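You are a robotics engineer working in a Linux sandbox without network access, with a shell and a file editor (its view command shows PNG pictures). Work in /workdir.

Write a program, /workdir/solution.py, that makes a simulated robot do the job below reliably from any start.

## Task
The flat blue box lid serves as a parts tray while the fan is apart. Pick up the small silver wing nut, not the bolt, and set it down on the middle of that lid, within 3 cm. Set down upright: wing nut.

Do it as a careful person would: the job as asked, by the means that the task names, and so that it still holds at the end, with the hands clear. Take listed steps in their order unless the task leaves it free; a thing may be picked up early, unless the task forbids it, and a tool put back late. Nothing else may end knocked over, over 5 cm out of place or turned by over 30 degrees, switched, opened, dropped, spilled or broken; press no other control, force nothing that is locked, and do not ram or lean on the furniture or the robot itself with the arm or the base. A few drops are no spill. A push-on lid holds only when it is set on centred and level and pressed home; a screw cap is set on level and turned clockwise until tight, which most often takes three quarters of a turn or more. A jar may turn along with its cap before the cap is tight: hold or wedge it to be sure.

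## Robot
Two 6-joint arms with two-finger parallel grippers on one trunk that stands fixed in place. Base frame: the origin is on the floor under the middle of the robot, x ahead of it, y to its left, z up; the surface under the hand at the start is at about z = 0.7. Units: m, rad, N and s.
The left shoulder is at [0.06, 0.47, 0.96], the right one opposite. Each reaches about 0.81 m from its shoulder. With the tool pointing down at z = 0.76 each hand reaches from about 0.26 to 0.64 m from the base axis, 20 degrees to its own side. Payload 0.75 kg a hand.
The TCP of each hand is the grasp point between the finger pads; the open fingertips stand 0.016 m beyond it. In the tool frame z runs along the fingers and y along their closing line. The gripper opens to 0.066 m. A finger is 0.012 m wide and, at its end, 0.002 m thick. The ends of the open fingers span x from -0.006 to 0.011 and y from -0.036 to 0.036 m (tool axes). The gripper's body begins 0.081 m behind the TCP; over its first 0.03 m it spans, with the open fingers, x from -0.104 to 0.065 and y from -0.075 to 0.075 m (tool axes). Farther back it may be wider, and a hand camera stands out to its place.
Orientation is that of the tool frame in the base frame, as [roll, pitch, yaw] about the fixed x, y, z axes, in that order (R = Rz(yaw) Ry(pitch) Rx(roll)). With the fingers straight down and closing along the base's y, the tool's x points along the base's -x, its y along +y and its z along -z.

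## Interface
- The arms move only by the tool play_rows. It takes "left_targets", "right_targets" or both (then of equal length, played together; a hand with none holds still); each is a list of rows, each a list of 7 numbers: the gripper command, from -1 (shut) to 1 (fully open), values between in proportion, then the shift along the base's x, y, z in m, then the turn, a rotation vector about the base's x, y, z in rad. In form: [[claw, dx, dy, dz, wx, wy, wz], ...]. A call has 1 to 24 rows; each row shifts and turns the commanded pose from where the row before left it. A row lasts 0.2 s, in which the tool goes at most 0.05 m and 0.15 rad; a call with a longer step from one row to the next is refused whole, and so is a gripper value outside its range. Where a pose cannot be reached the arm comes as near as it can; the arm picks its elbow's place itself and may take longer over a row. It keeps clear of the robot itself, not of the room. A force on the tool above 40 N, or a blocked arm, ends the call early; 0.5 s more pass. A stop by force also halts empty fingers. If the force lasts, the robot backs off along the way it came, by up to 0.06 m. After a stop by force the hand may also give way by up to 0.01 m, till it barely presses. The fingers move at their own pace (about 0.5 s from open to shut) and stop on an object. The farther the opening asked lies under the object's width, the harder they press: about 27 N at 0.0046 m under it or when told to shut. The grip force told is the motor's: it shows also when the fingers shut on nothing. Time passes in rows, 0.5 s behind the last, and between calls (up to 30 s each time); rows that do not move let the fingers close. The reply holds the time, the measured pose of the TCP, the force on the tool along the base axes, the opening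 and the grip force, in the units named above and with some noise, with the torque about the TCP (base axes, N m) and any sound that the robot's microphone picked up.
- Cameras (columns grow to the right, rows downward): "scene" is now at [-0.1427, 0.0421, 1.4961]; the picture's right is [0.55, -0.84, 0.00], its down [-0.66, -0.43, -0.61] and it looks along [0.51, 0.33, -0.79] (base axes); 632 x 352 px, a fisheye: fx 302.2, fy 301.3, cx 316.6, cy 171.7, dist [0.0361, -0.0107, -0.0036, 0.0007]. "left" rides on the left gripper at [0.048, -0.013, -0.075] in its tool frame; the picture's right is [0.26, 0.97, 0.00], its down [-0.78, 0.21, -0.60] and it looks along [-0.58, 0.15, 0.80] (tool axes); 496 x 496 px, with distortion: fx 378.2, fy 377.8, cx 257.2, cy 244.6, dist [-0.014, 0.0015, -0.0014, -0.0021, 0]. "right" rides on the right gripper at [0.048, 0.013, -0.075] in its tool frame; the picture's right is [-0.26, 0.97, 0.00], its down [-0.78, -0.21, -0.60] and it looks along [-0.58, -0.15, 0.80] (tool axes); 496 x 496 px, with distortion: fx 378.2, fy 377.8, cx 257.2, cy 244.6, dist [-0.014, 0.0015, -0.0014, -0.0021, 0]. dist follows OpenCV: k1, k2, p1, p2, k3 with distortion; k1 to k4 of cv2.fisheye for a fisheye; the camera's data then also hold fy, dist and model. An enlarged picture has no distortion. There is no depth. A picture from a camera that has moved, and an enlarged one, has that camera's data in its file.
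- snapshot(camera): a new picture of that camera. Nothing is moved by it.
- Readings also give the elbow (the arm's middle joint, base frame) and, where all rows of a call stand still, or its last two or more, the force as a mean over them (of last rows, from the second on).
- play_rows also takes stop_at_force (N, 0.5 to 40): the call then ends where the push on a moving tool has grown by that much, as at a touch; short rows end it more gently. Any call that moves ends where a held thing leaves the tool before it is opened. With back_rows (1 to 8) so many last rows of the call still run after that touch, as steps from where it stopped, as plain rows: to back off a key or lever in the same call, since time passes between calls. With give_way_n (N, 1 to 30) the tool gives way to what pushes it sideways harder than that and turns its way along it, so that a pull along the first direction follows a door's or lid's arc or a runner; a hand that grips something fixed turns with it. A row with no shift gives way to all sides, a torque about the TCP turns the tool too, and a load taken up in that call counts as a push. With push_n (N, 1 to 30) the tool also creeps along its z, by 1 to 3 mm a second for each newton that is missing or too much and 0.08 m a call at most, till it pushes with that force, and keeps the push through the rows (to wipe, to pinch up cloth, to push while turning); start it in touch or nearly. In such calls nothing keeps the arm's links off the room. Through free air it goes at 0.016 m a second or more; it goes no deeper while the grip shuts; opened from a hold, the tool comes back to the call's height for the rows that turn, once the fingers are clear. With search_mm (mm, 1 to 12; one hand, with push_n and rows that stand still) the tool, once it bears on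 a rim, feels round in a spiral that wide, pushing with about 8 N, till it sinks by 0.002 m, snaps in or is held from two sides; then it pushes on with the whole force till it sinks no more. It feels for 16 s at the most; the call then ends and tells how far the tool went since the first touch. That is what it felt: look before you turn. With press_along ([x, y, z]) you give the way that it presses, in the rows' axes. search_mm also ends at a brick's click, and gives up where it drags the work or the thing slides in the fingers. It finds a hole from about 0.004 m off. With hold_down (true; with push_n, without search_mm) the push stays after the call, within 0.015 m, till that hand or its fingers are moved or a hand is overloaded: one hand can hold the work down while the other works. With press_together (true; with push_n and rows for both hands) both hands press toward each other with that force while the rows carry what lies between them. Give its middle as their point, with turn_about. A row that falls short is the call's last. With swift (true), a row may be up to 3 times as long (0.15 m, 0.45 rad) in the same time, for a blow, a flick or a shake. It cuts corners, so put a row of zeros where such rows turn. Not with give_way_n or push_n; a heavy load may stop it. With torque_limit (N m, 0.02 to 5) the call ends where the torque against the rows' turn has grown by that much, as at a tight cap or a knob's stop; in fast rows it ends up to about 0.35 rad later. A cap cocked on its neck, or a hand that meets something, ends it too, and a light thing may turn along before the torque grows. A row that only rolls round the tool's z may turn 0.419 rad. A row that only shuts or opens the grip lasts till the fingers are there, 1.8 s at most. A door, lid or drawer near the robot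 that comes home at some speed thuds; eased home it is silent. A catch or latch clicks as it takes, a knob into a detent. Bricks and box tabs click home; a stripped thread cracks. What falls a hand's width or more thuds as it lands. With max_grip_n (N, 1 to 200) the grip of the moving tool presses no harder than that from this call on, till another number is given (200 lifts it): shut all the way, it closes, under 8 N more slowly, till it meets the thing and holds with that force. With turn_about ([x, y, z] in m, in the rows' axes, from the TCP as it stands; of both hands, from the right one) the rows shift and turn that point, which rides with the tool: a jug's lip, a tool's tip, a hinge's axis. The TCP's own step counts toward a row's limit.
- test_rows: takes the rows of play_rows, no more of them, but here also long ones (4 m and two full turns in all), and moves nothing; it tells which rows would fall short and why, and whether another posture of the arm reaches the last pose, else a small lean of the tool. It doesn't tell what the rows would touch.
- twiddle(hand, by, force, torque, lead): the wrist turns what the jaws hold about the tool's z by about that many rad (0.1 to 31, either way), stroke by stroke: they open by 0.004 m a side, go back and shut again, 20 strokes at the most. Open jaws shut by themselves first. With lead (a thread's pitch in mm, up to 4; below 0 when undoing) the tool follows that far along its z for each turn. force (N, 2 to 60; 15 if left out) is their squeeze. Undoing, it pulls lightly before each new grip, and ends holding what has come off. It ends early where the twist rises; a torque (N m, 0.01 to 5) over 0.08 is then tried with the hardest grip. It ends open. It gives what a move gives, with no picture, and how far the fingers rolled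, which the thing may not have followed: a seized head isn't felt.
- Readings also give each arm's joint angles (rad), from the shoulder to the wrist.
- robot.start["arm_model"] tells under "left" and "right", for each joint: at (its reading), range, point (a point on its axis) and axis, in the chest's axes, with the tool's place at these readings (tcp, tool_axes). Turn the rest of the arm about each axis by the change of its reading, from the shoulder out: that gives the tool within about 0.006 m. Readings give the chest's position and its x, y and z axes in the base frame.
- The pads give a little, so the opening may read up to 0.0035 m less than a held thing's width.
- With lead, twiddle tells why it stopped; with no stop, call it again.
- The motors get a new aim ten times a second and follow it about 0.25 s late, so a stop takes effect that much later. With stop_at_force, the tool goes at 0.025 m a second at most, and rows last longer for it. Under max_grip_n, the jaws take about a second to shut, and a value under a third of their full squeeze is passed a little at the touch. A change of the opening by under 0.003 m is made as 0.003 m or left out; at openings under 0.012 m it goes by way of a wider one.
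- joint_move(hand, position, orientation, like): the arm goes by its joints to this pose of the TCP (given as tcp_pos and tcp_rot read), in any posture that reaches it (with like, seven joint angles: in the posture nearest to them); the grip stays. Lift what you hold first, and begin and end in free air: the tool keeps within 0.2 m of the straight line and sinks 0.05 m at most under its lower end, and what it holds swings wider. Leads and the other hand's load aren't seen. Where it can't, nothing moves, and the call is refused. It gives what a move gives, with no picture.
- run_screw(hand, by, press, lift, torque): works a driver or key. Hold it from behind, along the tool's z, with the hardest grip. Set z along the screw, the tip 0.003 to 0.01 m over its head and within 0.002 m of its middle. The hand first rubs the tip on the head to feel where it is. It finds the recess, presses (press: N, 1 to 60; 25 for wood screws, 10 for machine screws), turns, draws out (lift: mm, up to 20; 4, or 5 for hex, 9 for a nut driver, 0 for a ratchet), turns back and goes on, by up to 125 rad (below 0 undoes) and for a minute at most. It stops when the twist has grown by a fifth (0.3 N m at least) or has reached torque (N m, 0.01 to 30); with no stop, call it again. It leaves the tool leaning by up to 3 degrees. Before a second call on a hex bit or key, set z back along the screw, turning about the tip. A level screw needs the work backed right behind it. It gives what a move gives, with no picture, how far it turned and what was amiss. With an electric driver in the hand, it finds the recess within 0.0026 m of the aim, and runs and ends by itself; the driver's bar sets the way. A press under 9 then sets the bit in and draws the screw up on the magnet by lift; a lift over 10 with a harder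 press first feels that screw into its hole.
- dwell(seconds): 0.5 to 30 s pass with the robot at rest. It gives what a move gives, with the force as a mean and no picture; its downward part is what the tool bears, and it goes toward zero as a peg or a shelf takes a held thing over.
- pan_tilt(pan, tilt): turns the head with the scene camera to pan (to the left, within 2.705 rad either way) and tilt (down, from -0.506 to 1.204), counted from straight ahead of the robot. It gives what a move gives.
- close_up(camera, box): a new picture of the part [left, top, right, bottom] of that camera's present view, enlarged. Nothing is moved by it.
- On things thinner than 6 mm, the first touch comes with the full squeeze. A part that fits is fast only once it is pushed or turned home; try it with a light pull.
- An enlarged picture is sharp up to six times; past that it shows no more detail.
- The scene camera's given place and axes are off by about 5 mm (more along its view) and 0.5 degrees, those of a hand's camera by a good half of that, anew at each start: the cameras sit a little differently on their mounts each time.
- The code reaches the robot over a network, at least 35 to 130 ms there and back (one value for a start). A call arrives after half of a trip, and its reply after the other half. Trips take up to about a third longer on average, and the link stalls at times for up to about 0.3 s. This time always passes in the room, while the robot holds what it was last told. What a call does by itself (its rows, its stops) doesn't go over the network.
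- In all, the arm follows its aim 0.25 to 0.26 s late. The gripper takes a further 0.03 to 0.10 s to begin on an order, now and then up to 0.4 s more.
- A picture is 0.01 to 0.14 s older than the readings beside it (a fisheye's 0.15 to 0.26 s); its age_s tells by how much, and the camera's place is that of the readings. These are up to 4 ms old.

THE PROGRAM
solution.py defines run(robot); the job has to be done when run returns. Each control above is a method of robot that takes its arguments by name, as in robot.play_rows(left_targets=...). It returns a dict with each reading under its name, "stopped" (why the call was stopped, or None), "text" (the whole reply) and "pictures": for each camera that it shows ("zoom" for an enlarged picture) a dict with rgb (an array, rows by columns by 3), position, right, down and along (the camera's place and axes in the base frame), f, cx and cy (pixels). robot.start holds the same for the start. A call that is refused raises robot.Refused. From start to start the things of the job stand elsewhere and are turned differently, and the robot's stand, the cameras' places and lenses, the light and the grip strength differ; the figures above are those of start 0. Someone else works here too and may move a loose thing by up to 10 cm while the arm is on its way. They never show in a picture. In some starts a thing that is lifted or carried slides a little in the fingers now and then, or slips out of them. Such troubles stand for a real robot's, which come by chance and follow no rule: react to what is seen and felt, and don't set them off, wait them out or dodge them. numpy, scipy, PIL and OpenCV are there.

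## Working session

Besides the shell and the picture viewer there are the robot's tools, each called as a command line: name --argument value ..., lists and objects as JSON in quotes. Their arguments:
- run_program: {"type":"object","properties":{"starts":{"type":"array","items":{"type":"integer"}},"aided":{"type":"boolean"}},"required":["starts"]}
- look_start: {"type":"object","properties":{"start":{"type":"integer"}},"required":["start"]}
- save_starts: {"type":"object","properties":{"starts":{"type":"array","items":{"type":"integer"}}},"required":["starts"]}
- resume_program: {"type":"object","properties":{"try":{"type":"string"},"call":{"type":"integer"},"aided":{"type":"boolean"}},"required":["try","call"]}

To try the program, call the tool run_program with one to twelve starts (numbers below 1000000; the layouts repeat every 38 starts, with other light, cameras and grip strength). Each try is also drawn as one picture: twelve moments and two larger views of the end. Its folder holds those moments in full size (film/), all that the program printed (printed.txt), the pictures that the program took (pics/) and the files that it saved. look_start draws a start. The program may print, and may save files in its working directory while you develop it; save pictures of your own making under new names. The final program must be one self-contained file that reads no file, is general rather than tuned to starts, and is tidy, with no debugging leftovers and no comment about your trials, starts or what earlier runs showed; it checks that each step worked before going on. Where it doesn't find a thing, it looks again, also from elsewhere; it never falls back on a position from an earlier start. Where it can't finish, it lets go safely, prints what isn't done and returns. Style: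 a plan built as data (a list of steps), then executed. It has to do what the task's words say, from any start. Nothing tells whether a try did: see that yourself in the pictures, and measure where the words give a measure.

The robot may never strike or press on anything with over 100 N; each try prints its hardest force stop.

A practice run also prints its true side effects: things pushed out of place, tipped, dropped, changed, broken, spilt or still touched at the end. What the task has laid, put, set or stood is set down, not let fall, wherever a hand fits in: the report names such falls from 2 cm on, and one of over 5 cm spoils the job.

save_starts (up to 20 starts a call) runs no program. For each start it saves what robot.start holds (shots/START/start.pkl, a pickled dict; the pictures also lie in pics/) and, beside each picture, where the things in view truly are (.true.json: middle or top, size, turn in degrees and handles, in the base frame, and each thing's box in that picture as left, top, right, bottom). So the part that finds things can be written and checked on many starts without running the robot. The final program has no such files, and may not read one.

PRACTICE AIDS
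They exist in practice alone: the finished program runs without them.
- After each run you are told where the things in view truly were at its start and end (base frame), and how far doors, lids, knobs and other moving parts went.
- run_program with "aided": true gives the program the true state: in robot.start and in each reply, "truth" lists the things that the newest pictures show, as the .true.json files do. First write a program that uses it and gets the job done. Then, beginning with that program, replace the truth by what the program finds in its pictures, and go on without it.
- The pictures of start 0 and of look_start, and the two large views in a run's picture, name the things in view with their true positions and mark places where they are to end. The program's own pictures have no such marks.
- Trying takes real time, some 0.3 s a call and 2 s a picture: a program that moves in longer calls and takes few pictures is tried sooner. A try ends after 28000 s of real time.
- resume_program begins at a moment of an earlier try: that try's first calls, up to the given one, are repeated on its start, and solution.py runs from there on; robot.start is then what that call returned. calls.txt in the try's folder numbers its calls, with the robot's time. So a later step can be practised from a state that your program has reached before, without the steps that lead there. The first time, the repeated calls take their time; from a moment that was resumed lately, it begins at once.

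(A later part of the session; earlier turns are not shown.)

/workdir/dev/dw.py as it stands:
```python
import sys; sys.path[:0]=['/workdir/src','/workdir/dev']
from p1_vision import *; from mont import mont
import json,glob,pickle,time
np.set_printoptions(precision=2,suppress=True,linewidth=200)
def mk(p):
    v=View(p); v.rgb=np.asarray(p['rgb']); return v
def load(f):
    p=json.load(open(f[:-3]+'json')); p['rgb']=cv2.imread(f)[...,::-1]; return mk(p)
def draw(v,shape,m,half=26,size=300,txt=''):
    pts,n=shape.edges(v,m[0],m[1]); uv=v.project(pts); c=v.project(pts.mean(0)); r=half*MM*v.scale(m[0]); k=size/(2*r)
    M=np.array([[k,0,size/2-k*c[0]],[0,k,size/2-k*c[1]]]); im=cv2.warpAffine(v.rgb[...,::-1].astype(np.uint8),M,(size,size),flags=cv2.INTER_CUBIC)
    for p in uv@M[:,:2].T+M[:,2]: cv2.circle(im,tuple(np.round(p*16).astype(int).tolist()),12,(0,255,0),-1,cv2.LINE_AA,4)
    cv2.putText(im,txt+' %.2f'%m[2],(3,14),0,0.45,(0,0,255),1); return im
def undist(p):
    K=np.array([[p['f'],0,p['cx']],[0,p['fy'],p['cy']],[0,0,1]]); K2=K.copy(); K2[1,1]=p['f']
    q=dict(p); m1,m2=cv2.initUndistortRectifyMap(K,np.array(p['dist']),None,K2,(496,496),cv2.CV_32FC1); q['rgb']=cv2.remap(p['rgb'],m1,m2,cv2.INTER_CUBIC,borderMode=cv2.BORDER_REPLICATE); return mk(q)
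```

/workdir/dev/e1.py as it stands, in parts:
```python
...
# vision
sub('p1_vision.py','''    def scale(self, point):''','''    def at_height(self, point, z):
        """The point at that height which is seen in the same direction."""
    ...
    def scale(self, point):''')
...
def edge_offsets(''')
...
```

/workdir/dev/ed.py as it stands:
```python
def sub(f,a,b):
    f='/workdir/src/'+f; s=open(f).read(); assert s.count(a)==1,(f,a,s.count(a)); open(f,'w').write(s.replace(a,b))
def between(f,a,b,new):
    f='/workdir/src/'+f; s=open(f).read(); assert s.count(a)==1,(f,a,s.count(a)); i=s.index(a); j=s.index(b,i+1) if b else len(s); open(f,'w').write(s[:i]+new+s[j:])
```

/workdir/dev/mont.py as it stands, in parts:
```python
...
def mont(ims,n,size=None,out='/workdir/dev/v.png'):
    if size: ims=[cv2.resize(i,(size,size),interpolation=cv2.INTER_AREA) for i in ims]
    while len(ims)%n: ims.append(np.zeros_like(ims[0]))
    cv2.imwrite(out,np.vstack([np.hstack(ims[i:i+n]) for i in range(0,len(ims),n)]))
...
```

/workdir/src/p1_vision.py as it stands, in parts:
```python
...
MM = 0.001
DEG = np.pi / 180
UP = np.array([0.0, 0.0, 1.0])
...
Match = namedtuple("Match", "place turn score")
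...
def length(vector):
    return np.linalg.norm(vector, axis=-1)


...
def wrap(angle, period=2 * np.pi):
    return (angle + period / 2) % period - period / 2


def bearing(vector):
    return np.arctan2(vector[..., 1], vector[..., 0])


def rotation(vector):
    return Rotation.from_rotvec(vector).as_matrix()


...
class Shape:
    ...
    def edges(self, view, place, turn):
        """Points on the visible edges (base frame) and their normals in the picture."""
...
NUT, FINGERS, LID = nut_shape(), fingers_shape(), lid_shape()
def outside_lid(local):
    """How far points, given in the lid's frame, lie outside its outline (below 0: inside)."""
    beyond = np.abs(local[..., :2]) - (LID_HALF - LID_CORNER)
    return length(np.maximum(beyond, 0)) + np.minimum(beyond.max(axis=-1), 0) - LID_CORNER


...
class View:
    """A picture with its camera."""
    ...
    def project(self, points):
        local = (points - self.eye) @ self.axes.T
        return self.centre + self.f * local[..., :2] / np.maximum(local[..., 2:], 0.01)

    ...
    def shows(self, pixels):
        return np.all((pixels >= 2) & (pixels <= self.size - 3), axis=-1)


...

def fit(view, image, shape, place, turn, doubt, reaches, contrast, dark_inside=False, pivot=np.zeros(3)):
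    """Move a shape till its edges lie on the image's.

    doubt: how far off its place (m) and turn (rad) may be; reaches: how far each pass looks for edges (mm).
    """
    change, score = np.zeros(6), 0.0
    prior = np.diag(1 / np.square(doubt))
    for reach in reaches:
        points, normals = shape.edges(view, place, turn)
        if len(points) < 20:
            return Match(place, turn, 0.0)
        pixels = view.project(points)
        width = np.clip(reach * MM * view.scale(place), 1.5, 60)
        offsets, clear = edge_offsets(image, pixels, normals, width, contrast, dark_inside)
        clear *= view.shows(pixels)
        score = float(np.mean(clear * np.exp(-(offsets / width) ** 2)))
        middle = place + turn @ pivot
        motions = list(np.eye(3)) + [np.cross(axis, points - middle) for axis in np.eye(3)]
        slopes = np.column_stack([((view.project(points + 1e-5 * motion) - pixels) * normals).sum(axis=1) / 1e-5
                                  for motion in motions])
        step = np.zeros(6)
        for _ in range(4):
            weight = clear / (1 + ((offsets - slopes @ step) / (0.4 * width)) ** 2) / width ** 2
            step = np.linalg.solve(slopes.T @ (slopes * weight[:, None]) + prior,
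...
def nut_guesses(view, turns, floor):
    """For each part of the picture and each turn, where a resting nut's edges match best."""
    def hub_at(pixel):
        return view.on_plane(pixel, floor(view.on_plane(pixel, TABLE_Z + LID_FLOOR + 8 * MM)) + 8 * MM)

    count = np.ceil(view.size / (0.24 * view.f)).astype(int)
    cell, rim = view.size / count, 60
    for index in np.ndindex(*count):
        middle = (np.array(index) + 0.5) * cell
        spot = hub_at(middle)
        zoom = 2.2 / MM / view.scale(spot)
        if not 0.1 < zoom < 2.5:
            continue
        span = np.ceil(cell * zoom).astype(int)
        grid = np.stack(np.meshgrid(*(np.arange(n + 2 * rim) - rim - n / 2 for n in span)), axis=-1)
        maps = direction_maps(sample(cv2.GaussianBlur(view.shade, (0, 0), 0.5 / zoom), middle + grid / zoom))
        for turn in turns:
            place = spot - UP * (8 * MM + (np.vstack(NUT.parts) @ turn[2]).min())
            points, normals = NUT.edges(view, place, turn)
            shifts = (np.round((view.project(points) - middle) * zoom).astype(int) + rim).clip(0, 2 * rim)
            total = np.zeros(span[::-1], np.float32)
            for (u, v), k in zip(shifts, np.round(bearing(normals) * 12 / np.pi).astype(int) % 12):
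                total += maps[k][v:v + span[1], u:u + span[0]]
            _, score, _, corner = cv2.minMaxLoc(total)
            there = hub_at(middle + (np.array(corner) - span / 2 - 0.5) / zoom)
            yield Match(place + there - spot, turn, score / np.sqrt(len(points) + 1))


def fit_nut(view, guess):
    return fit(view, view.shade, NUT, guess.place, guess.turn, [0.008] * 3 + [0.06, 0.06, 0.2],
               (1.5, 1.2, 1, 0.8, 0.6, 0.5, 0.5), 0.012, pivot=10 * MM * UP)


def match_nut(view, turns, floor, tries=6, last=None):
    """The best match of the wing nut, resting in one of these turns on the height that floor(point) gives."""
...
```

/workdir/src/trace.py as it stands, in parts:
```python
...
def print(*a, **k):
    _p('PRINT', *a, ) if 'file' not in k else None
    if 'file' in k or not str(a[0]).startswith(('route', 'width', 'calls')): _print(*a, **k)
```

View /workdir/dev/v.png

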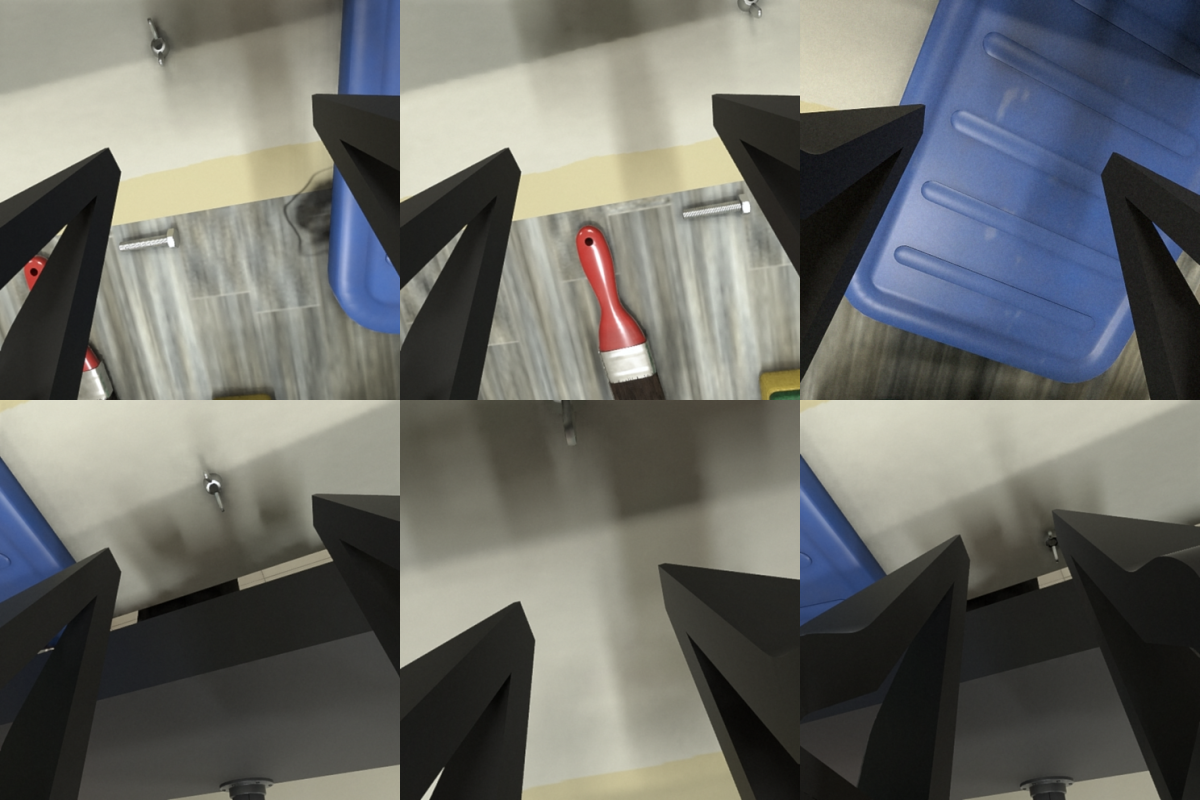

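```bash
cd /workdir/dev; head -12 ../runs/015_start41/calls.txt; cat > ds.py <<'E'
"""dataset of match_nut calls: picture, truth, result"""
from dw import *
import os,re
def dataset(pats=('014','015','017','018','019','02','03')):
    out=[]
    for d in sorted(sum([glob.glob('/workdir/runs/%s*_*'%p) for p in pats],[])):
        if not os.path.exists(d+'/nuts.pkl'): continue
        log=pickle.load(open(d+'/log.pkl','rb')); nuts=pickle.load(open(d+'/nuts.pkl','rb'))
        zs=sorted(glob.glob(d+'/pics/*_zoom.png'),key=lambda f:int(os.path.basename(f).split('_')[0]))
        calls=[i+1 for i,l in enumerate(log) if l[0]=='close_up']
        if len(zs)!=len(calls): zs=zs[:len(calls)]
        f=dict(zip(calls,zs))
        for n in nuts:
            if n['call'] not in f: continue
            k,kw,rep=log[n['call']-1]
            tr=[t for t in rep.get('truth') or [] if t['name']=='wing nut']
            lid=[t for l in log[:n['call']] for t in l[2].get('truth') or [] if t['name']=='box lid']
            out.append(dict(file=f[n['call']],cam=kw['camera'],m=Match(*n['m']),truth=n['truth'],seen=bool(tr),last=Match(*n['last']) if n['last'] else None,lid=lid[-1] if lid else None,run=d.split('/')[-1],call=n['call']))
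    return out
def err(m,t):
    c=m.place+m.turn[:,2]*0.0095
    return length((c-t['centre'])[:2]), abs(wrap(bearing(m.turn[:,0])-t['yaw']*DEG,np.pi))/DEG
if __name__=='__main__':
    D=dataset(); print(len(D)); G={}
    for e in D:
        if not e['truth']: continue
        p=json.load(open(e['file'][:-3]+'json')); p['rgb']=np.zeros((8,8,3)); v=View(p)
        kind='scene' if e['cam']=='scene' else 'track' if e['last'] else 'look%d'%(v.f>600)
        d,y=err(e['m'],e['truth']); G.setdefault((kind,d<0.03),[]).append((e['m'].score,y,e['run'],e['call']))
    for k,v in sorted(G.items()):
        s=np.array([x[0] for x in v]); print(k,len(v),np.percentile(s,[0,5,25,50,75,95,100]),'yaw err',np.percentile([x[1] for x in v],[50,95,100]) if k[1] else '')
        print('    ',[(round(x[0],2),x[2],x[3]) for x in (sorted(v)[:5] if k[1] else sorted(v)[-5:])])
E
python3 ds.py
```

```text
1 0.1 s test_rows
2 2.3 s play_rows
3 2.5 s test_rows
4 4.7 s play_rows
5 6.0 s pan_tilt
6 6.1 s snapshot
7 6.2 s close_up
8 6.5 s close_up
9 8.3 s close_up
10 9.5 s close_up
11 11.0 s close_up
12 12.8 s test_rows
399
('look0', np.False_) 27 [0.25 0.26 0.28 0.3  0.35 0.36 0.37] yaw err 
     [(0.35, '015_start41', 218), (0.35, '015_start41', 526), (0.36, '015_start41', 372), (0.36, '015_start41', 20), (0.37, '015_start41', 680)]
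('look0', np.True_) 11 [0.33 0.35 0.39 0.41 0.44 0.48 0.48] yaw err [2.68 6.42 8.69]
     [(0.33, '015_start41', 231), (0.37, '015_start41', 1001), (0.38, '015_start41', 77), (0.4, '015_start41', 33), (0.41, '015_start41', 539)]
('look1', np.False_) 27 [0.22 0.23 0.24 0.26 0.28 0.34 0.34] yaw err 
     [(0.29, '015_start41', 983), (0.32, '015_start41', 225), (0.33, '015_start41', 27), (0.34, '015_start41', 841), (0.34, '015_start41', 71)]
('look1', np.True_) 11 [0.47 0.47 0.48 0.49 0.51 0.64 0.64] yaw err [2.58 2.76 2.81]
     [(0.47, '015_start41', 232), (0.47, '015_start41', 848), (0.47, '015_start41', 694), (0.48, '015_start41', 78), (0.49, '015_start41', 1002)]
('scene', np.False_) 50 [0.21 0.22 0.22 0.24 0.27 0.29 0.31] yaw err 
     [(0.28, '015_start30', 10), (0.29, '015_start41', 824), (0.29, '015_start41', 1132), (0.29, '015_start41', 516), (0.31, '014_start30', 8)]
('scene', np.True_) 71 [0.34 0.45 0.5  0.53 0.55 0.59 0.62] yaw err [0.76 1.76 2.77]
     [(0.34, '014_start30', 6), (0.36, '015_start30', 8), (0.45, '015_start23', 111), (0.45, '015_start31', 76), (0.45, '015_start42', 59)]
('track', np.False_) 9 [0.18 0.18 0.22 0.29 0.3  0.37 0.4 ] yaw err 
     [(0.29, '014_start16', 16), (0.29, '014_start16', 17), (0.3, '014_start4', 16), (0.33, '015_start28', 19), (0.4, '014_start4', 17)]
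('track', np.True_) 193 [0.28 0.5  0.55 0.59 0.62 0.68 0.73] yaw err [ 1.77  6.03 14.63]
     [(0.28, '015_start43', 15), (0.31, '015_start43', 14), (0.33, '015_start28', 20), (0.35, '015_start31', 18), (0.38, '015_start26', 14)]
```

```bash
cd /workdir/dev; cat > b6.py <<'E'
from ds import *
D=dataset(); rows=[]
for e in D:
    if not e['truth']: continue
    v=load(e['file']); m=e['m']
    kind='scene' if e['cam']=='scene' else 'track' if e['last'] else 'look%d'%(v.f>600)
    d,y=err(m,e['truth'])
    pts,nor=NUT.edges(v,m.place,m.turn)
    if len(pts)<20: continue
    px=v.project(pts); w=np.clip(0.5*MM*v.scale(m.place),1.5,60)
    off,cl=edge_offsets(v.shade,px,nor,w,0.012,False); s=cl*np.exp(-(off/w)**2)*v.shows(px)
    loc=(pts-m.place)@m.turn/MM; r=length(loc[:,:2])
    g=np.where(loc[:,0]>8.3,0,np.where(loc[:,0]<-8.3,1,np.where(r<4.2,2,3)))
    ps=[s[g==k].mean() if (g==k).any() else 0 for k in range(4)]
    # chance level: the same test at shifted places
    ch=[]
    for sh in [(1,0),(0,1),(-1,0),(0,-1),(.7,.7),(-.7,.7),(.7,-.7),(-.7,-.7)]:
        o2,c2=edge_offsets(v.shade,px+np.array(sh)*4*MM*v.scale(m.place),nor,w,0.012,False); ch.append((c2*np.exp(-(o2/w)**2)).mean())
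    rows.append((kind,d<0.03,s.mean(),*ps,np.mean(ch),e['run'],e['call'],v.scale(m.place)*MM))
pickle.dump(rows,open('b6.pkl','wb'))
for kind in ('scene','look0','look1','track'):
  for name,f in dict(mean=lambda r:r[2],geo=lambda r:np.prod(r[3:7])**.25,mn=lambda r:min(r[3:7]),wings=lambda r:min(r[3:5]),hole=lambda r:r[5],hub=lambda r:r[6],ch=lambda r:r[2]-r[7]).items():
    T=[f(r) for r in rows if r[0]==kind and r[1]]; F=[f(r) for r in rows if r[0]==kind and not r[1]]
    print(kind,name.ljust(6),'T',np.percentile(T,[0,5,20,50]),'F',np.percentile(F,[50,80,95,100]))
E
python3 b6.py
cat > b7.py <<'E'
from ds import *
D=[e for e in dataset() if e['truth']]
T=sorted([e for e in D if err(e['m'],e['truth'])[0]<0.03],key=lambda e:e['m'].score)[:12]
F=sorted([e for e in D if err(e['m'],e['truth'])[0]>0.03],key=lambda e:-e['m'].score); seen=set(); F2=[]
for e in F:
    k=(e['run'],e['cam'],tuple((e['m'].place[:2]*30).round()))
    if k not in seen: seen.add(k); F2.append(e)
mont([draw(load(e['file']),NUT,e['m'],32,250,e['run'][:3]+e['run'][9:]+' #%d'%e['call']) for e in T+F2[:12]],6)
E
python3 b7.py
```

```text
scene mean   T [0.34 0.45 0.49 0.53] F [0.24 0.27 0.29 0.31]
scene geo    T [0.24 0.42 0.48 0.52] F [0.19 0.23 0.25 0.31]
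scene mn     T [0.03 0.18 0.29 0.39] F [0.05 0.11 0.16 0.19]
scene wings  T [0.03 0.18 0.29 0.39] F [0.07 0.18 0.44 0.5 ]
scene hole   T [0.55 0.59 0.7  0.75] F [0.28 0.74 0.79 0.8 ]
scene hub    T [0.32 0.41 0.45 0.5 ] F [0.2  0.24 0.28 0.3 ]
scene ch     T [0.24 0.34 0.38 0.43] F [0.13 0.17 0.18 0.2 ]
look0 mean   T [0.33 0.35 0.38 0.4 ] F [0.3  0.35 0.36 0.37]
look0 geo    T [0.35 0.36 0.37 0.4 ] F [0.22 0.27 0.29 0.31]
look0 mn     T [0.18 0.19 0.22 0.24] F [0.06 0.09 0.13 0.21]
look0 wings  T [0.18 0.19 0.23 0.34] F [0.08 0.39 0.48 0.52]
look0 hole   T [0.22 0.28 0.35 0.41] F [0.12 0.79 0.8  0.81]
look0 hub    T [0.28 0.3  0.33 0.35] F [0.27 0.37 0.38 0.38]
look0 ch     T [0.15 0.18 0.21 0.26] F [0.16 0.25 0.26 0.28]
look1 mean   T [0.47 0.47 0.47 0.49] F [0.26 0.28 0.34 0.34]
look1 geo    T [0.44 0.45 0.46 0.47] F [0.2  0.25 0.33 0.35]
look1 mn     T [0.17 0.18 0.2  0.24] F [0.09 0.13 0.21 0.24]
look1 wings  T [0.17 0.18 0.2  0.24] F [0.11 0.36 0.47 0.49]
look1 hole   T [0.67 0.69 0.74 0.76] F [0.16 0.23 0.28 0.31]
look1 hub    T [0.43 0.43 0.44 0.45] F [0.26 0.27 0.34 0.35]
look1 ch     T [0.37 0.37 0.38 0.38] F [0.15 0.16 0.18 0.2 ]
track mean   T [0.28 0.51 0.54 0.59] F [0.24 0.32 0.38 0.41]
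track geo    T [0.   0.5  0.56 0.6 ] F [0.21 0.27 0.32 0.35]
track mn     T [0.   0.28 0.44 0.49] F [0.08 0.11 0.14 0.15]
track wings  T [0.   0.3  0.44 0.5 ] F [0.25 0.48 0.65 0.76]
track hole   T [0.06 0.66 0.72 0.8 ] F [0.08 0.11 0.16 0.18]
track hub    T [0.15 0.46 0.51 0.57] F [0.16 0.25 0.29 0.31]
track ch     T [0.17 0.35 0.41 0.44] F [0.13 0.19 0.26 0.3 ]
```

View /workdir/dev/v.png

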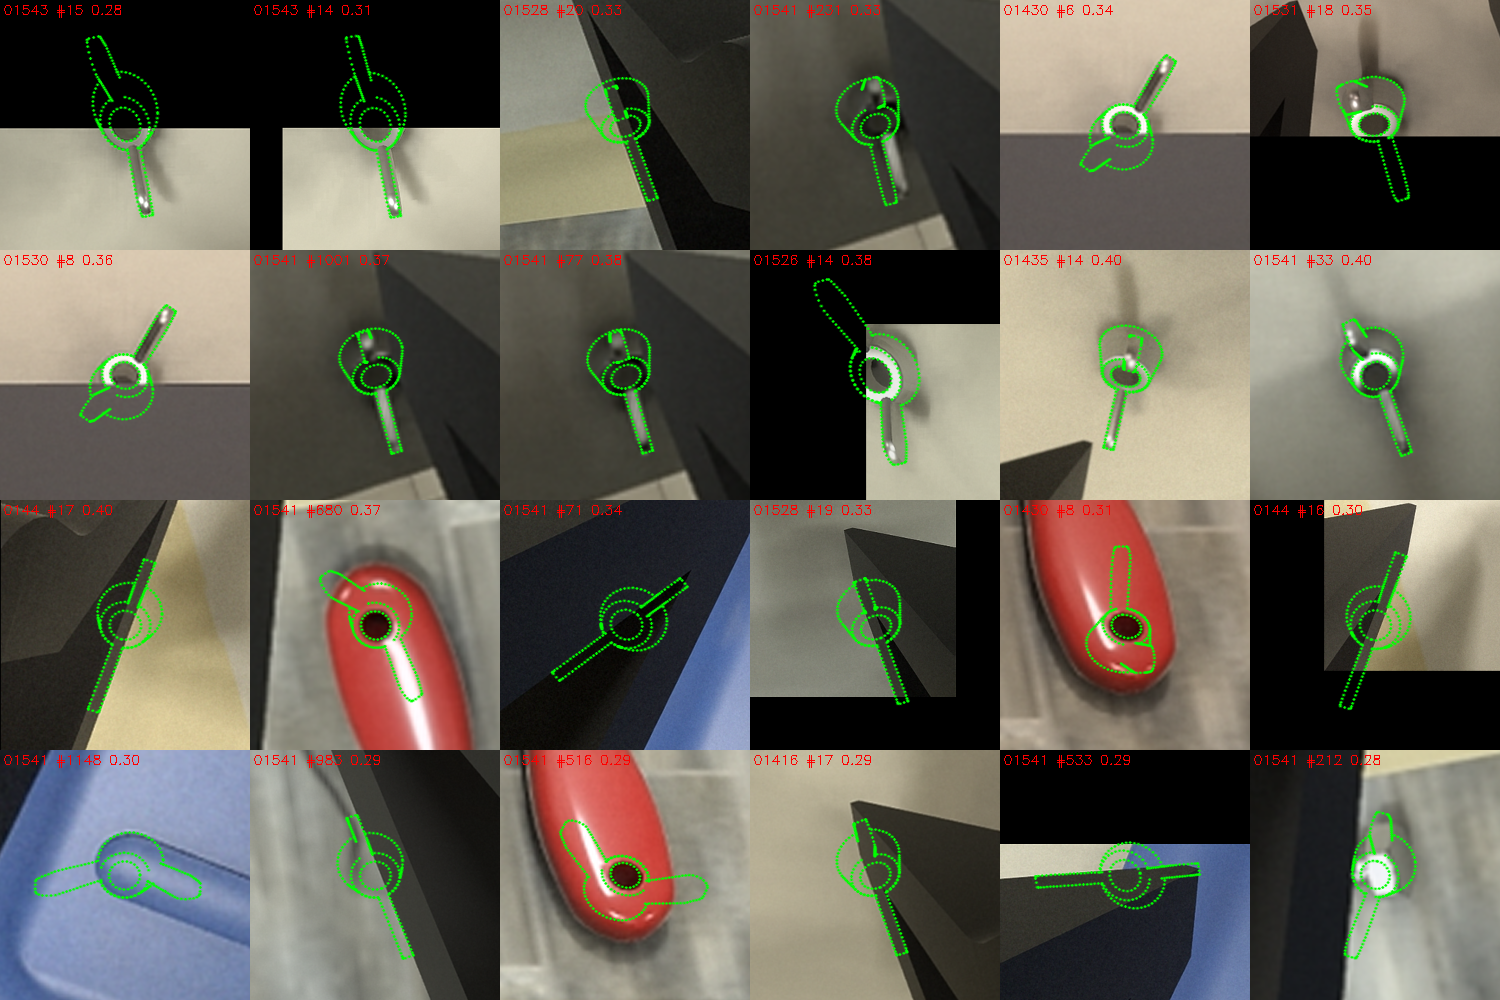

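```bash
cd /workdir/dev; cat > b8.py <<'E'
from ds import *
D=dataset(); rows=[]
for e in D:
    if not e['truth']: continue
    v=load(e['file']); m=e['m']
    kind='scene' if e['cam']=='scene' else 'track' if e['last'] else 'look%d'%(v.f>600)
    d,y=err(m,e['truth'])
    pts,nor=NUT.edges(v,m.place,m.turn)
    if len(pts)<20: continue
    px=v.project(pts); w=np.clip(0.5*MM*v.scale(m.place),1.5,60)
    if d<0.03 and (v.shows(px).mean()<0.97 or (e['run'][3:],e['call']) in (('_start30',6),('_start30',8),('_start28',20),('_start41',231))): continue
    off,cl=edge_offsets(v.shade,px,nor,w,0.012,False); s=cl*np.exp(-(off/w)**2)*v.shows(px)
    loc=(pts-m.place)@m.turn/MM; r=length(loc[:,:2])
    wing=(abs(loc[:,1])<1.3)&(abs(loc[:,0])>6.1)&((r>8.2)|(loc[:,2]>2))
    g=np.where(wing,loc[:,0]>0,np.where((abs(loc[:,2]-8.8)<0.12),2,3))
    sec=(np.round(bearing(nor)*4/np.pi).astype(int))%4
    rows.append((kind,d<0.03,s,g,sec,r))
def geo(s,g,weighted,eps=0.02):
    n=np.bincount(g); k=n>3; mu=np.bincount(g,s)[k]/n[k]
    return np.exp(np.average(np.log(mu+eps),weights=n[k] if weighted else None))
fs=dict(mean=lambda s,g,c,r:s.mean(),g4w=lambda s,g,c,r:geo(s,g,1),g4=lambda s,g,c,r:geo(s,g,0),g3=lambda s,g,c,r:geo(s,np.maximum(g,1),0),dir=lambda s,g,c,r:geo(s,c,0),
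  gd=lambda s,g,c,r:geo(s,g*4+c,0),gdw=lambda s,g,c,r:geo(s,g*4+c,1),g5=lambda s,g,c,r:geo(s,np.where(r<4,4,g),0),g5w=lambda s,g,c,r:geo(s,np.where(r<4,4,g),1),
  run=lambda s,g,c,r:geo(s,np.arange(len(s))//10,1),run5=lambda s,g,c,r:geo(s,np.arange(len(s))//16,1,0.05))
for name,f in fs.items():
    o=name.ljust(5)
    for kind in ('scene','look1','track'):
        T=[f(*r[2:]) for r in rows if r[0]==kind and r[1]]; F=[f(*r[2:]) for r in rows if r[0]==kind and not r[1]]
        o+=' | %s T %s F %s'%(kind,np.percentile(T,[0,5,50]),np.percentile(F,[50,100]))
    print(o)
E
python3 b8.py
```

```text
mean  | scene T [0.44 0.46 0.53] F [0.24 0.31] | look1 T [0.47 0.47 0.49] F [0.26 0.34] | track T [0.4  0.52 0.6 ] F [0.24 0.41]
g4w   | scene T [0.38 0.45 0.53] F [0.21 0.3 ] | look1 T [0.45 0.46 0.48] F [0.25 0.33] | track T [0.37 0.53 0.6 ] F [0.2  0.32]
g4    | scene T [0.36 0.44 0.52] F [0.23 0.29] | look1 T [0.45 0.45 0.47] F [0.24 0.36] | track T [0.36 0.52 0.6 ] F [0.22 0.37]
g3    | scene T [0.44 0.46 0.54] F [0.24 0.31] | look1 T [0.49 0.49 0.5 ] F [0.27 0.31] | track T [0.41 0.53 0.61] F [0.18 0.3 ]
dir   | scene T [0.45 0.46 0.54] F [0.22 0.32] | look1 T [0.51 0.51 0.53] F [0.24 0.3 ] | track T [0.41 0.53 0.61] F [0.14 0.25]
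gd    | scene T [0.36 0.38 0.48] F [0.15 0.26] | look1 T [0.37 0.37 0.39] F [0.19 0.28] | track T [0.32 0.48 0.59] F [0.13 0.26]
gdw   | scene T [0.4  0.45 0.51] F [0.18 0.27] | look1 T [0.42 0.42 0.45] F [0.22 0.33] | track T [0.33 0.52 0.61] F [0.17 0.3 ]
g5    | scene T [0.41 0.48 0.55] F [0.21 0.31] | look1 T [0.48 0.48 0.5 ] F [0.23 0.33] | track T [0.4  0.55 0.63] F [0.19 0.3 ]
g5w   | scene T [0.38 0.45 0.53] F [0.2  0.29] | look1 T [0.45 0.45 0.48] F [0.24 0.33] | track T [0.36 0.53 0.6 ] F [0.2  0.32]
run   | scene T [0.34 0.4  0.48] F [0.17 0.25] | look1 T [0.4  0.4  0.43] F [0.2 0.3] | track T [0.3  0.49 0.59] F [0.16 0.29]
run5  | scene T [0.4  0.46 0.54] F [0.23 0.29] | look1 T [0.47 0.47 0.5 ] F [0.26 0.34] | track T [0.38 0.54 0.63] F [0.22 0.34]
```

```bash
cd /workdir/dev; cat > e2.py <<'E'
from ed import *
sub('p1_vision.py','''def fit(view, image''','''def quarter(normals):
    """Sorts edges into four directions."""
    return np.round(bearing(normals) * 4 / np.pi).astype(int) % 4


def balanced_mean(values, normals):
    """A mean that is high only if edges of every direction do well: a mere streak or rim gets little."""
    ways = quarter(normals)
    means = [values[ways == way].mean() for way in range(4) if (ways == way).sum() > 3]
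    return float(np.exp(np.mean(np.log(np.add(means, 0.02)))))


def fit(view, image''')
sub('p1_vision.py','''score = float(np.mean(clear * np.exp(-(offsets / width) ** 2)))''','''score = balanced_mean(clear * np.exp(-(offsets / width) ** 2), normals)''')
sub('p1_vision.py','''            total = np.zeros(span[::-1], np.float32)
            for (u, v), k in zip(shifts, np.round(bearing(normals) * 12 / np.pi).astype(int) % 12):
                total += maps[k][v:v + span[1], u:u + span[0]]
            _, score, _, corner = cv2.minMaxLoc(total)
''','''            totals = np.zeros((4, *span[::-1]), np.float32)
            for (u, v), way, k in zip(shifts, quarter(normals), np.round(bearing(normals) * 12 / np.pi).astype(int)):
                totals[way] += maps[k % 12][v:v + span[1], u:u + span[0]]
            _, score, _, corner = cv2.minMaxLoc(np.sqrt(np.maximum(totals, 0)).sum(axis=0) ** 2)
''')
E
python3 e2.py; cat > b9.py <<'E'
from ds import *
import p1_vision as P
from multiprocessing import Pool
UPRIGHT = [rotation(UP * yaw) for yaw in np.arange(0, 180, 6) * DEG]
def one(e):
    v=load(e['file']); t=e['truth']; L=e['lid']; lp=np.array(L['centre']); lt=rotation(UP*L['yaw']*DEG)
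    floor=lambda p: .7+.019*(outside_lid((p-lp)@lt)<0)
    t0=time.process_time()
    if e['last']:
        last=e['last']; turns=[rotation(UP * yaw * DEG) @ last.turn for yaw in (0, -8, 8, -16, 16)]
        m=match_nut(v,turns,lambda _:last.place[2],3,last)
    else: m=match_nut(v,UPRIGHT,floor)
    kind='scene' if e['cam']=='scene' else 'track' if e['last'] else 'look%d'%(v.f>600)
    c=np.array(t['centre']); px=v.project(c); mar=0.025*v.scale(c)
    inside=bool(np.all((px>mar)&(px<v.size-mar))) and e['seen'] and (kind!='scene' or c[0]>0.255)
    return kind,inside,*err(m,t),m.score,e['run'],e['call'],time.process_time()-t0,tuple(m)
if __name__=='__main__':
    cv2.setNumThreads(1)
    D=[e for e in dataset() if e['truth'] and not (e['run']=='015_start41' and e['call']>240)]
    R=Pool(os.cpu_count()).map(one,D); pickle.dump(R,open('b9.pkl','wb'))
    for kind in ('scene','look0','look1','track'):
        T=[r for r in R if r[0]==kind and r[2]<0.03 and r[1]]; F=[r for r in R if r[0]==kind and r[2]>0.03]
        if not T: continue
        print(kind,len(T),'T',np.percentile([r[4] for r in T],[0,5,50]),'F',np.percentile([r[4] for r in F] or [0],[50,95,100]),'yaw',np.percentile([r[3] for r in T],[50,95,100]),'cpu %.1f'%np.mean([r[7] for r in T]))
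        print('   missed',[r[5:7] for r in F if r[1]],'weak',[(*r[5:7],round(r[4],2)) for r in T if r[4]<0.42],'strong false',[(*r[5:7],round(r[4],2)) for r in F if r[4]>0.31])
E
nproc; OMP_NUM_THREADS=1 OPENBLAS_NUM_THREADS=1 python3 b9.py; cat b1.py
```

```text
2
scene 69 T [0.45 0.47 0.54] F [0.23 0.3  0.32] yaw [0.66 1.69 2.77] cpu 1.5
   missed [] weak [] strong false [('014_start30', 8, 0.32)]
look0 5 T [0.35 0.35 0.41] F [0.27 0.34 0.34] yaw [2.67 7.92 8.86] cpu 2.0
   missed [('015_start41', 14)] weak [('015_start41', 33, 0.41), ('015_start41', 77, 0.36), ('015_start41', 231, 0.35)] strong false [('015_start41', 64, 0.34), ('015_start41', 218, 0.34)]
look1 5 T [0.52 0.52 0.54] F [0.25 0.3  0.3 ] yaw [2.65 2.78 2.81] cpu 0.3
   missed [] weak [] strong false []
track 186 T [0.41 0.53 0.61] F [0.2  0.24 0.25] yaw [1.65 4.98 8.89] cpu 0.3
   missed [] weak [('014_start35', 14, 0.41)] strong false []
from dw import *
ims=[]
for d in sorted(glob.glob('../runs/010_start*')):
    t=json.load(open(d+'/truth.json'))[1]['box lid']; v=load(sorted(glob.glob(d+'/pics/*zoom.png'))[0]); t0=time.time(); m=match_lid(v)
    print(d[-8:],'%.2f'%m.score,(m.place-t['centre'])[:2]*1000,np.round(wrap(bearing(m.turn[:,0])-t['yaw']*DEG,np.pi)/DEG,1),'%.2fs'%(time.time()-t0))
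S=[];O=[];t0=time.time()
for s in range(40):
    d=pickle.load(open(f'../shots/{s}/start.pkl','rb'))
    for h in ('right','left'):
        v=undist(d['pictures'][h]); p=np.array(d[h+'_tcp_pos']); R=Rotation.from_euler('xyz',d[h+'_tcp_rot']).as_matrix()
        m=match_fingers(v,p,R); S.append(m.score); O.append(R.T@(m.place+m.turn@TIP-p-R@TIP)*1000); ims.append(draw(v,FINGERS,m,55,380))
print(time.time()-t0,np.sort(S)); O=np.array(O); print(O.mean(0),O.std(0),np.abs(O).max(0))
mont([ims[i] for i in np.argsort(S)[:8]],4)
```

```bash
cd /workdir/dev; cat > b10.py <<'E'
from ds import *
e=[e for e in dataset(('015',)) if e['run']=='015_start41' and e['call']==14][0]
v=load(e['file']); UPRIGHT = [rotation(UP * yaw) for yaw in np.arange(0, 180, 6) * DEG]
G=sorted(nut_guesses(v,UPRIGHT,lambda p:.7),key=lambda m:-m.score)
ims=[]
for i,g in enumerate(G[:400]):
    if err(g,e['truth'])[0]<0.03 and len(ims)<3:
        f=fit_nut(v,g); print(i,g.score,g.place,f.score,err(f,e['truth'])); ims.append(draw(v,NUT,f,32,300))
print([(round(g.score,2),g.place.round(3)[:2].tolist()) for g in G[:8]])
mont(ims,3)
E
python3 b10.py; python3 b1.py | tail -22
```

```text
26 10.638912745884486 [ 0.23 -0.13  0.7 ] 0.44780182906044497 (np.float64(0.008258777877497325), np.float64(0.4473005345439002))
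31 10.008669172014509 [ 0.23 -0.13  0.7 ] 0.4458285995173403 (np.float64(0.008183107806984167), np.float64(0.09487481383700344))
32 8.705905369349889 [ 0.23 -0.13  0.7 ] 0.3335999545352195 (np.float64(0.00808131999279496), np.float64(16.693047079077893))
[(np.float64(13.77), [0.405, -0.317]), (np.float64(13.27), [0.405, -0.317]), (np.float64(12.44), [0.404, -0.317]), (np.float64(12.19), [0.405, -0.317]), (np.float64(12.02), [0.404, -0.317]), (np.float64(11.82), [0.404, -0.317]), (np.float64(11.72), [0.404, -0.317]), (np.float64(11.37), [0.404, -0.317])]
0_start1 0.47 [ 0.91 10.52] -0.0 0.07s
_start10 0.50 [14.47  0.45] 1.0 0.07s
_start11 0.50 [15.3   0.71] -0.6 0.06s
_start14 0.49 [  4.79 -10.57] -0.0 0.07s
_start18 0.43 [-6.76  1.28] -0.4 0.06s
0_start2 0.44 [0.8  6.59] -0.4 0.06s
_start20 0.43 [1.63 8.59] 0.1 0.07s
_start24 0.57 [  1.78 -10.68] 0.4 0.06s
0_start3 0.47 [-4.62 -3.96] 0.1 0.07s
_start33 0.63 [-4.82  9.79] -0.1 0.06s
0_start7 0.50 [0.2 0.3] 0.3 0.06s
0_start8 0.55 [-7.99 -9.41] 0.4 0.06s
10.930811405181885 [0.33 0.33 0.33 0.34 0.35 0.35 0.35 0.35 0.35 0.36 0.36 0.37 0.37 0.37 0.37 0.38 0.38 0.38 0.38 0.38 0.38 0.38 0.39 0.39 0.39 0.39 0.39 0.39 0.39 0.39 0.4  0.4  0.4  0.4  0.4  0.4  0.4  0.4  0.4
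 0.4  0.4  0.41 0.41 0.41 0.41 0.41 0.41 0.41 0.42 0.42 0.42 0.42 0.42 0.42 0.42 0.42 0.42 0.42 0.42 0.43 0.43 0.43 0.43 0.43 0.43 0.43 0.43 0.43 0.43 0.43 0.43 0.44 0.44 0.44 0.44 0.45 0.45 0.45
 0.47 0.47]
[-0.17 -0.03 -0.76] [2.88 1.76 3.51] [ 8.18  4.8  11.26]
```

View /workdir/dev/v.png

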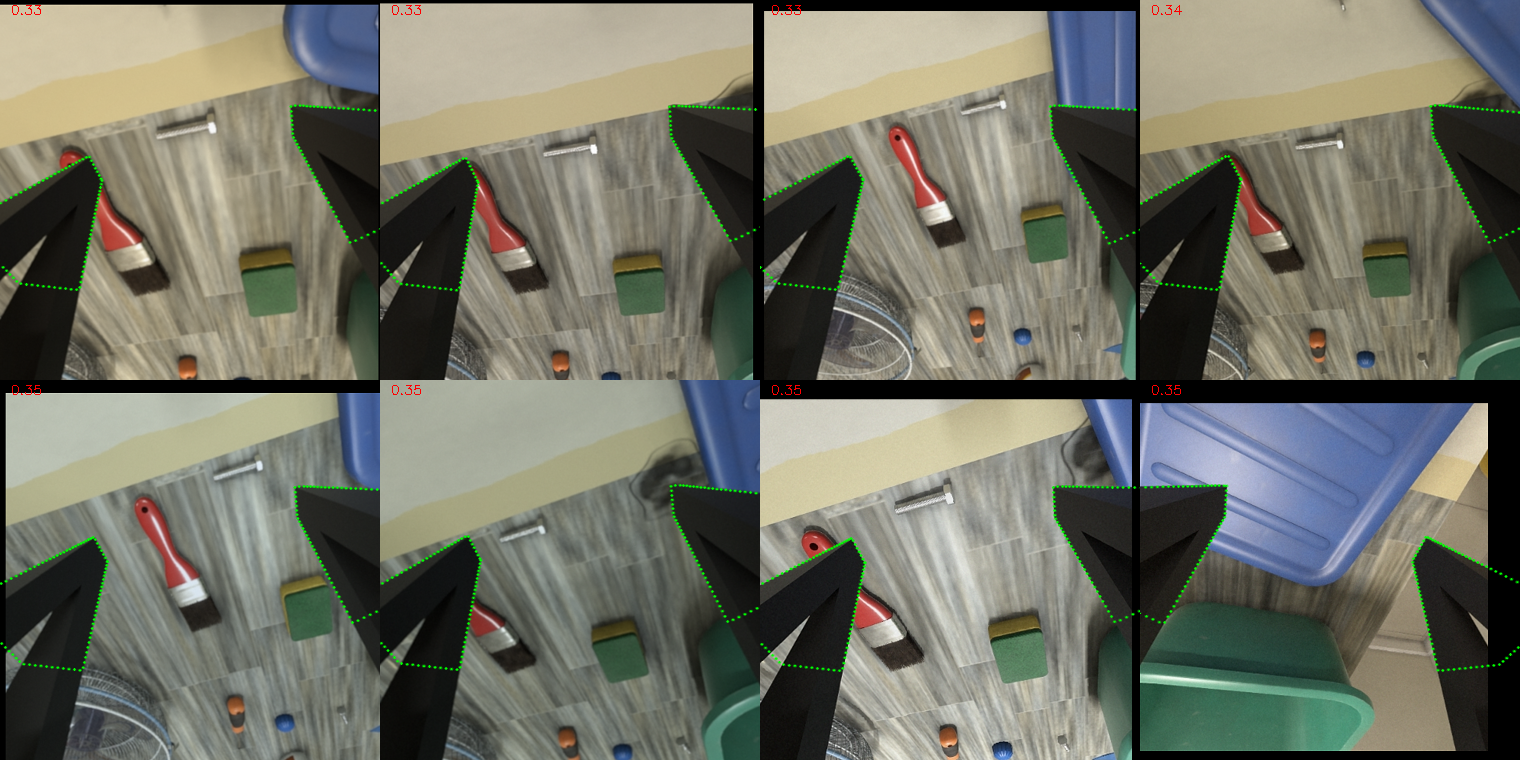

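```bash
cd /workdir; awk '/come down to the wings/{c++} c==1' runs/015_start27/trace.txt | grep -v true | head -62 | cut -c1-118 | sed 's/  */ /g; s/px.mm.*cpu//; s/ t [0-9.]* *$//'; echo; awk '/put the fingers/{c++} c==1' runs/015_start23/trace.txt | sed '/== grip/q' | grep -v true | grep -B1 -A2 " nut " | cut -c1-118 | sed 's/  */ /g; s/px.mm.*cpu//; s/ t [0-9.]* *$//'
```

```text
== come down to the wings #22
 #23 r n3 tip [425.6 -45.8 15.8] w 30.0 F [-13.9 -16.7 6.7]
 #24 nut 0.56 [427.1 -48.6 0.6] yaw 4 tilt 0.6  0.4 ([0.425, -0.044, 0.71], 5.0, 0)
== put the fingers round the hub #24
 #25 r n2 tip [426.8 -45.6 13.4] w 30.0 F [-14.3 -17.5 6.3]
 #26 r n1 tip [427.4 -45.5 11.4] w 30.0 F [-13.2 -16.4 7.2]
 #27 r n1 tip [427.6 -45.9 8.5] w 30.0 F [-13.2 -18.5 6.5]
 #28 r n1 tip [428.1 -45.2 8.3] w 30.0 F [ -9. -11.5 7.2]
 #29 r n1 tip [428.5 -45. 5.5] w 30.0 F [-7.8 -9.8 8. ]
 #30 r n1 tip [429.2 -43.5 5.4] w 30.0 F [1.8 2.4 4.8]
 #31 r n1 tip [429.1 -43.9 4.5] w 30.0 F [-0.4 -1.1 5.4]
 #32 r n1 tip [429.1 -43.9 2.1] w 30.0 F [-1.2 -1.2 5.8]
 #33 r n1 tip [429.4 -43.7 1. ] w 30.0 F [4.7 5.6 6.3]
 #34 r n1 tip [429.5 -43.7 0.8] w 30.0 F [ 6.8 10.4 9.2]
 #35 r n1 tip [429.6 -43.7 0.8] w 30.0 F [ 3.5 5.7 11.7]
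 #36 r n1 tip [429.5 -43.7 0.9] w 30.0 F [-3.6 -4.7 7.2]
 #37 nut 0.55 [427.3 -48.9 1.3] yaw 4 tilt 1.2  0.4 ([0.425, -0.044, 0.71], 5.0, 0)
 #38 r n2 tip [428.9 -45.9 7.8] w 30.0 F [-1.8 -3.9 -8.6]
 #39 r n2 tip [428.1 -45.6 6.3] w 30.0 F [ 16. 21.2 -10.2]
 #40 r n1 tip [428.1 -45.4 6.5] w 30.0 F [12.7 15.3 -7.3]
 #41 r n1 tip [428.6 -44. 6.5] w 30.0 F [14. 17.3 -7. ]
 #42 r n1 tip [428.9 -43.7 6.6] w 30.0 F [ 7.8 9.5 -5. ]
 #43 r n1 tip [428.8 -43.1 6.8] w 30.0 F [ 3.2 3.7 -3.4]
 #44 r n1 tip [429.3 -42.5 7. ] w 30.0 F [ 3.8 4.9 -1.5]
 #45 r n1 tip [429.8 -41.8 7.3] w 30.0 F [ 6.4 7.9 -1.4]
 #46 r n1 tip [429.8 -41.7 7.3] w 30.0 F [-2.9 -4. 1.2]
 #47 r n1 tip [430.3 -40.7 7.4] w 30.0 F [0.1 0.2 1.5]
 #48 r n1 tip [430.5 -40.3 7.5] w 30.0 F [-6.3 -7.1 4.6]
 #49 r n1 tip [431.4 -39.6 7.5] w 30.0 F [-2.7 -3.1 3.2]
 #50 r n1 tip [431.7 -39. 7.5] w 30.0 F [-6.4 -7.8 5.6]
 #51 r n1 tip [431.8 -38.9 6.7] w 30.0 F [ -6.8 -10. 6. ]
 #52 r n1 tip [431.4 -39.3 4. ] w 30.0 F [ -9.2 -12. 7.1]
 #53 r n1 tip [432.3 -37.9 4.2] w 30.0 F [-0.1 -1.8 6.1]
 #54 r n1 tip [432.6 -38. 2.4] w 30.0 F [ 0.5 -1.5 5.4]
 #55 r n1 tip [432.3 -37.8 1.3] w 30.2 F [6.6 7.7 6.3]
 #56 r n1 tip [432.4 -37.8 1.2] w 30.3 F [3.2 3.6 9.6]
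 #57 r n1 tip [432.4 -37.6 1.2] w 30.6 F [ 5.2 7.8 11.3]
 #58 r n1 tip [432.3 -37.7 1.2] w 30.3 F [-3.5 -3.7 7.5]
 #59 nut 0.52 [427.7 -49.3 2. ] yaw 4 tilt 0.7  0.3 ([0.425, -0.044, 0.71], 5.0, 0)
 #60 r n2 tip [432.4 -37.5 13. ] w 30.0 F [-1.5 -3.8 -8.1]
 #61 r n2 tip [427.9 -46. 13. ] w 30.0 F [14.9 20.8 -9.9]
 #62 r n1 tip [428. -45.9 12.8] w 30.0 F [13.8 19.8 -8.3]
 #63 r n1 tip [428.1 -45.9 12.9] w 30.0 F [ 9.3 12.6 -6.9]
 #64 r n1 tip [428.7 -45. 12.9] w 30.0 F [11.5 17.4 -5.5]
 #65 r n1 tip [429.4 -44.4 13.1] w 30.0 F [ 7.3 11.2 -4. ]
 #66 r n1 tip [429.7 -44.1 13.3] w 30.0 F [ 7.7 8.7 -2.5]
 #67 r n1 tip [430. -43.7 13.3] w 30.0 F [ 3.7 4.8 -1.5]
 #68 r n1 tip [430.2 -43.4 13.4] w 30.0 F [0.1 0.3 0.8]
 #69 r n1 tip [430.5 -43. 13.5] w 30.0 F [-4.8 -5.1 2.2]
 #70 r n1 tip [430.9 -42. 13.8] w 30.0 F [-4.8 -3.7 3.1]
 #71 r n1 tip [431.2 -41.7 13.8] w 30.0 F [ -8.2 -10.1 5.3]
 #72 r n1 tip [431.9 -41. 14. ] w 30.0 F [-5.8 -8.3 5.3]
 #73 r n1 tip [432.2 -40.3 13.3] w 30.0 F [-5.9 -6.3 5.3]
 #74 r n1 tip [432.5 -40.5 11. ] w 30.0 F [-5.6 -6.7 6.5]
 #75 r n1 tip [433.2 -39.5 10.1] w 30.0 F [2.2 4.4 4.9]
 #76 r n1 tip [432.6 -40.4 7.6] w 30.0 F [-1.9 -2.8 6.7]
 #77 r n1 tip [432.6 -40.6 6.7] w 30.0 F [5. 6.6 3.8]
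 #78 r n1 tip [432.7 -40.4 5.4] w 30.0 F [2.8 2.5 4.9]
 #79 r n1 tip [432.3 -41.1 3.8] w 30.0 F [3.6 5.4 5.3]
 #80 r n1 tip [431.2 -42.7 1.1] w 30.0 F [4.8 5.2 5.2]
 #81 r n1 tip [431.3 -42.5 1. ] w 30.2 F [10.4 14.1 8.6]
 #82 r n1 tip [431.3 -42.4 1. ] w 30.4 F [ 7.3 9.8 10.5]

 #43 l n1 tip [ 367.4 -114.7 9. ] w 30.1 F [ 4.5 -2.5 7. ]
 #44 nut 0.59 [364.9 -99. 8. ] yaw 93 tilt 1.7  0.6 ([0.362, -0.101, 0.71], -89.0, 0)
 #45 l n2 tip [ 366.7 -116.3 21. ] w 29.9 F [ 1. -2.7 -8.8]
 #46 l n2 tip [ 365.4 -105.5 19.4] w 29.9 F [ 15.1 -22.6 -10.6]
--
 #70 l n1 tip [ 367.7 -107.8 9. ] w 30.1 F [ 1.6 -1.8 5.4]
 #71 nut 0.64 [365.6 -98.6 7.7] yaw 93 tilt 1.6  0.5 ([0.362, -0.101, 0.71], -89.0, 0)
 #72 l n2 tip [ 366.4 -105.4 23.6] w 29.9 F [ 7.8 -12.4 -10.1]
 #73 l n2 tip [ 364.1 -103.4 21. ] w 29.9 F [ 5.5 -8.6 0.9]
--
 #82 l n1 tip [ 366.2 -106.5 8.5] w 30.1 F [-8.3 10.3 5.4]
 #83 nut 0.61 [365.9 -98.6 7.8] yaw 93 tilt 1.7  0.4 ([0.362, -0.101, 0.71], -89.0, 0)
== grip the hub #83
```

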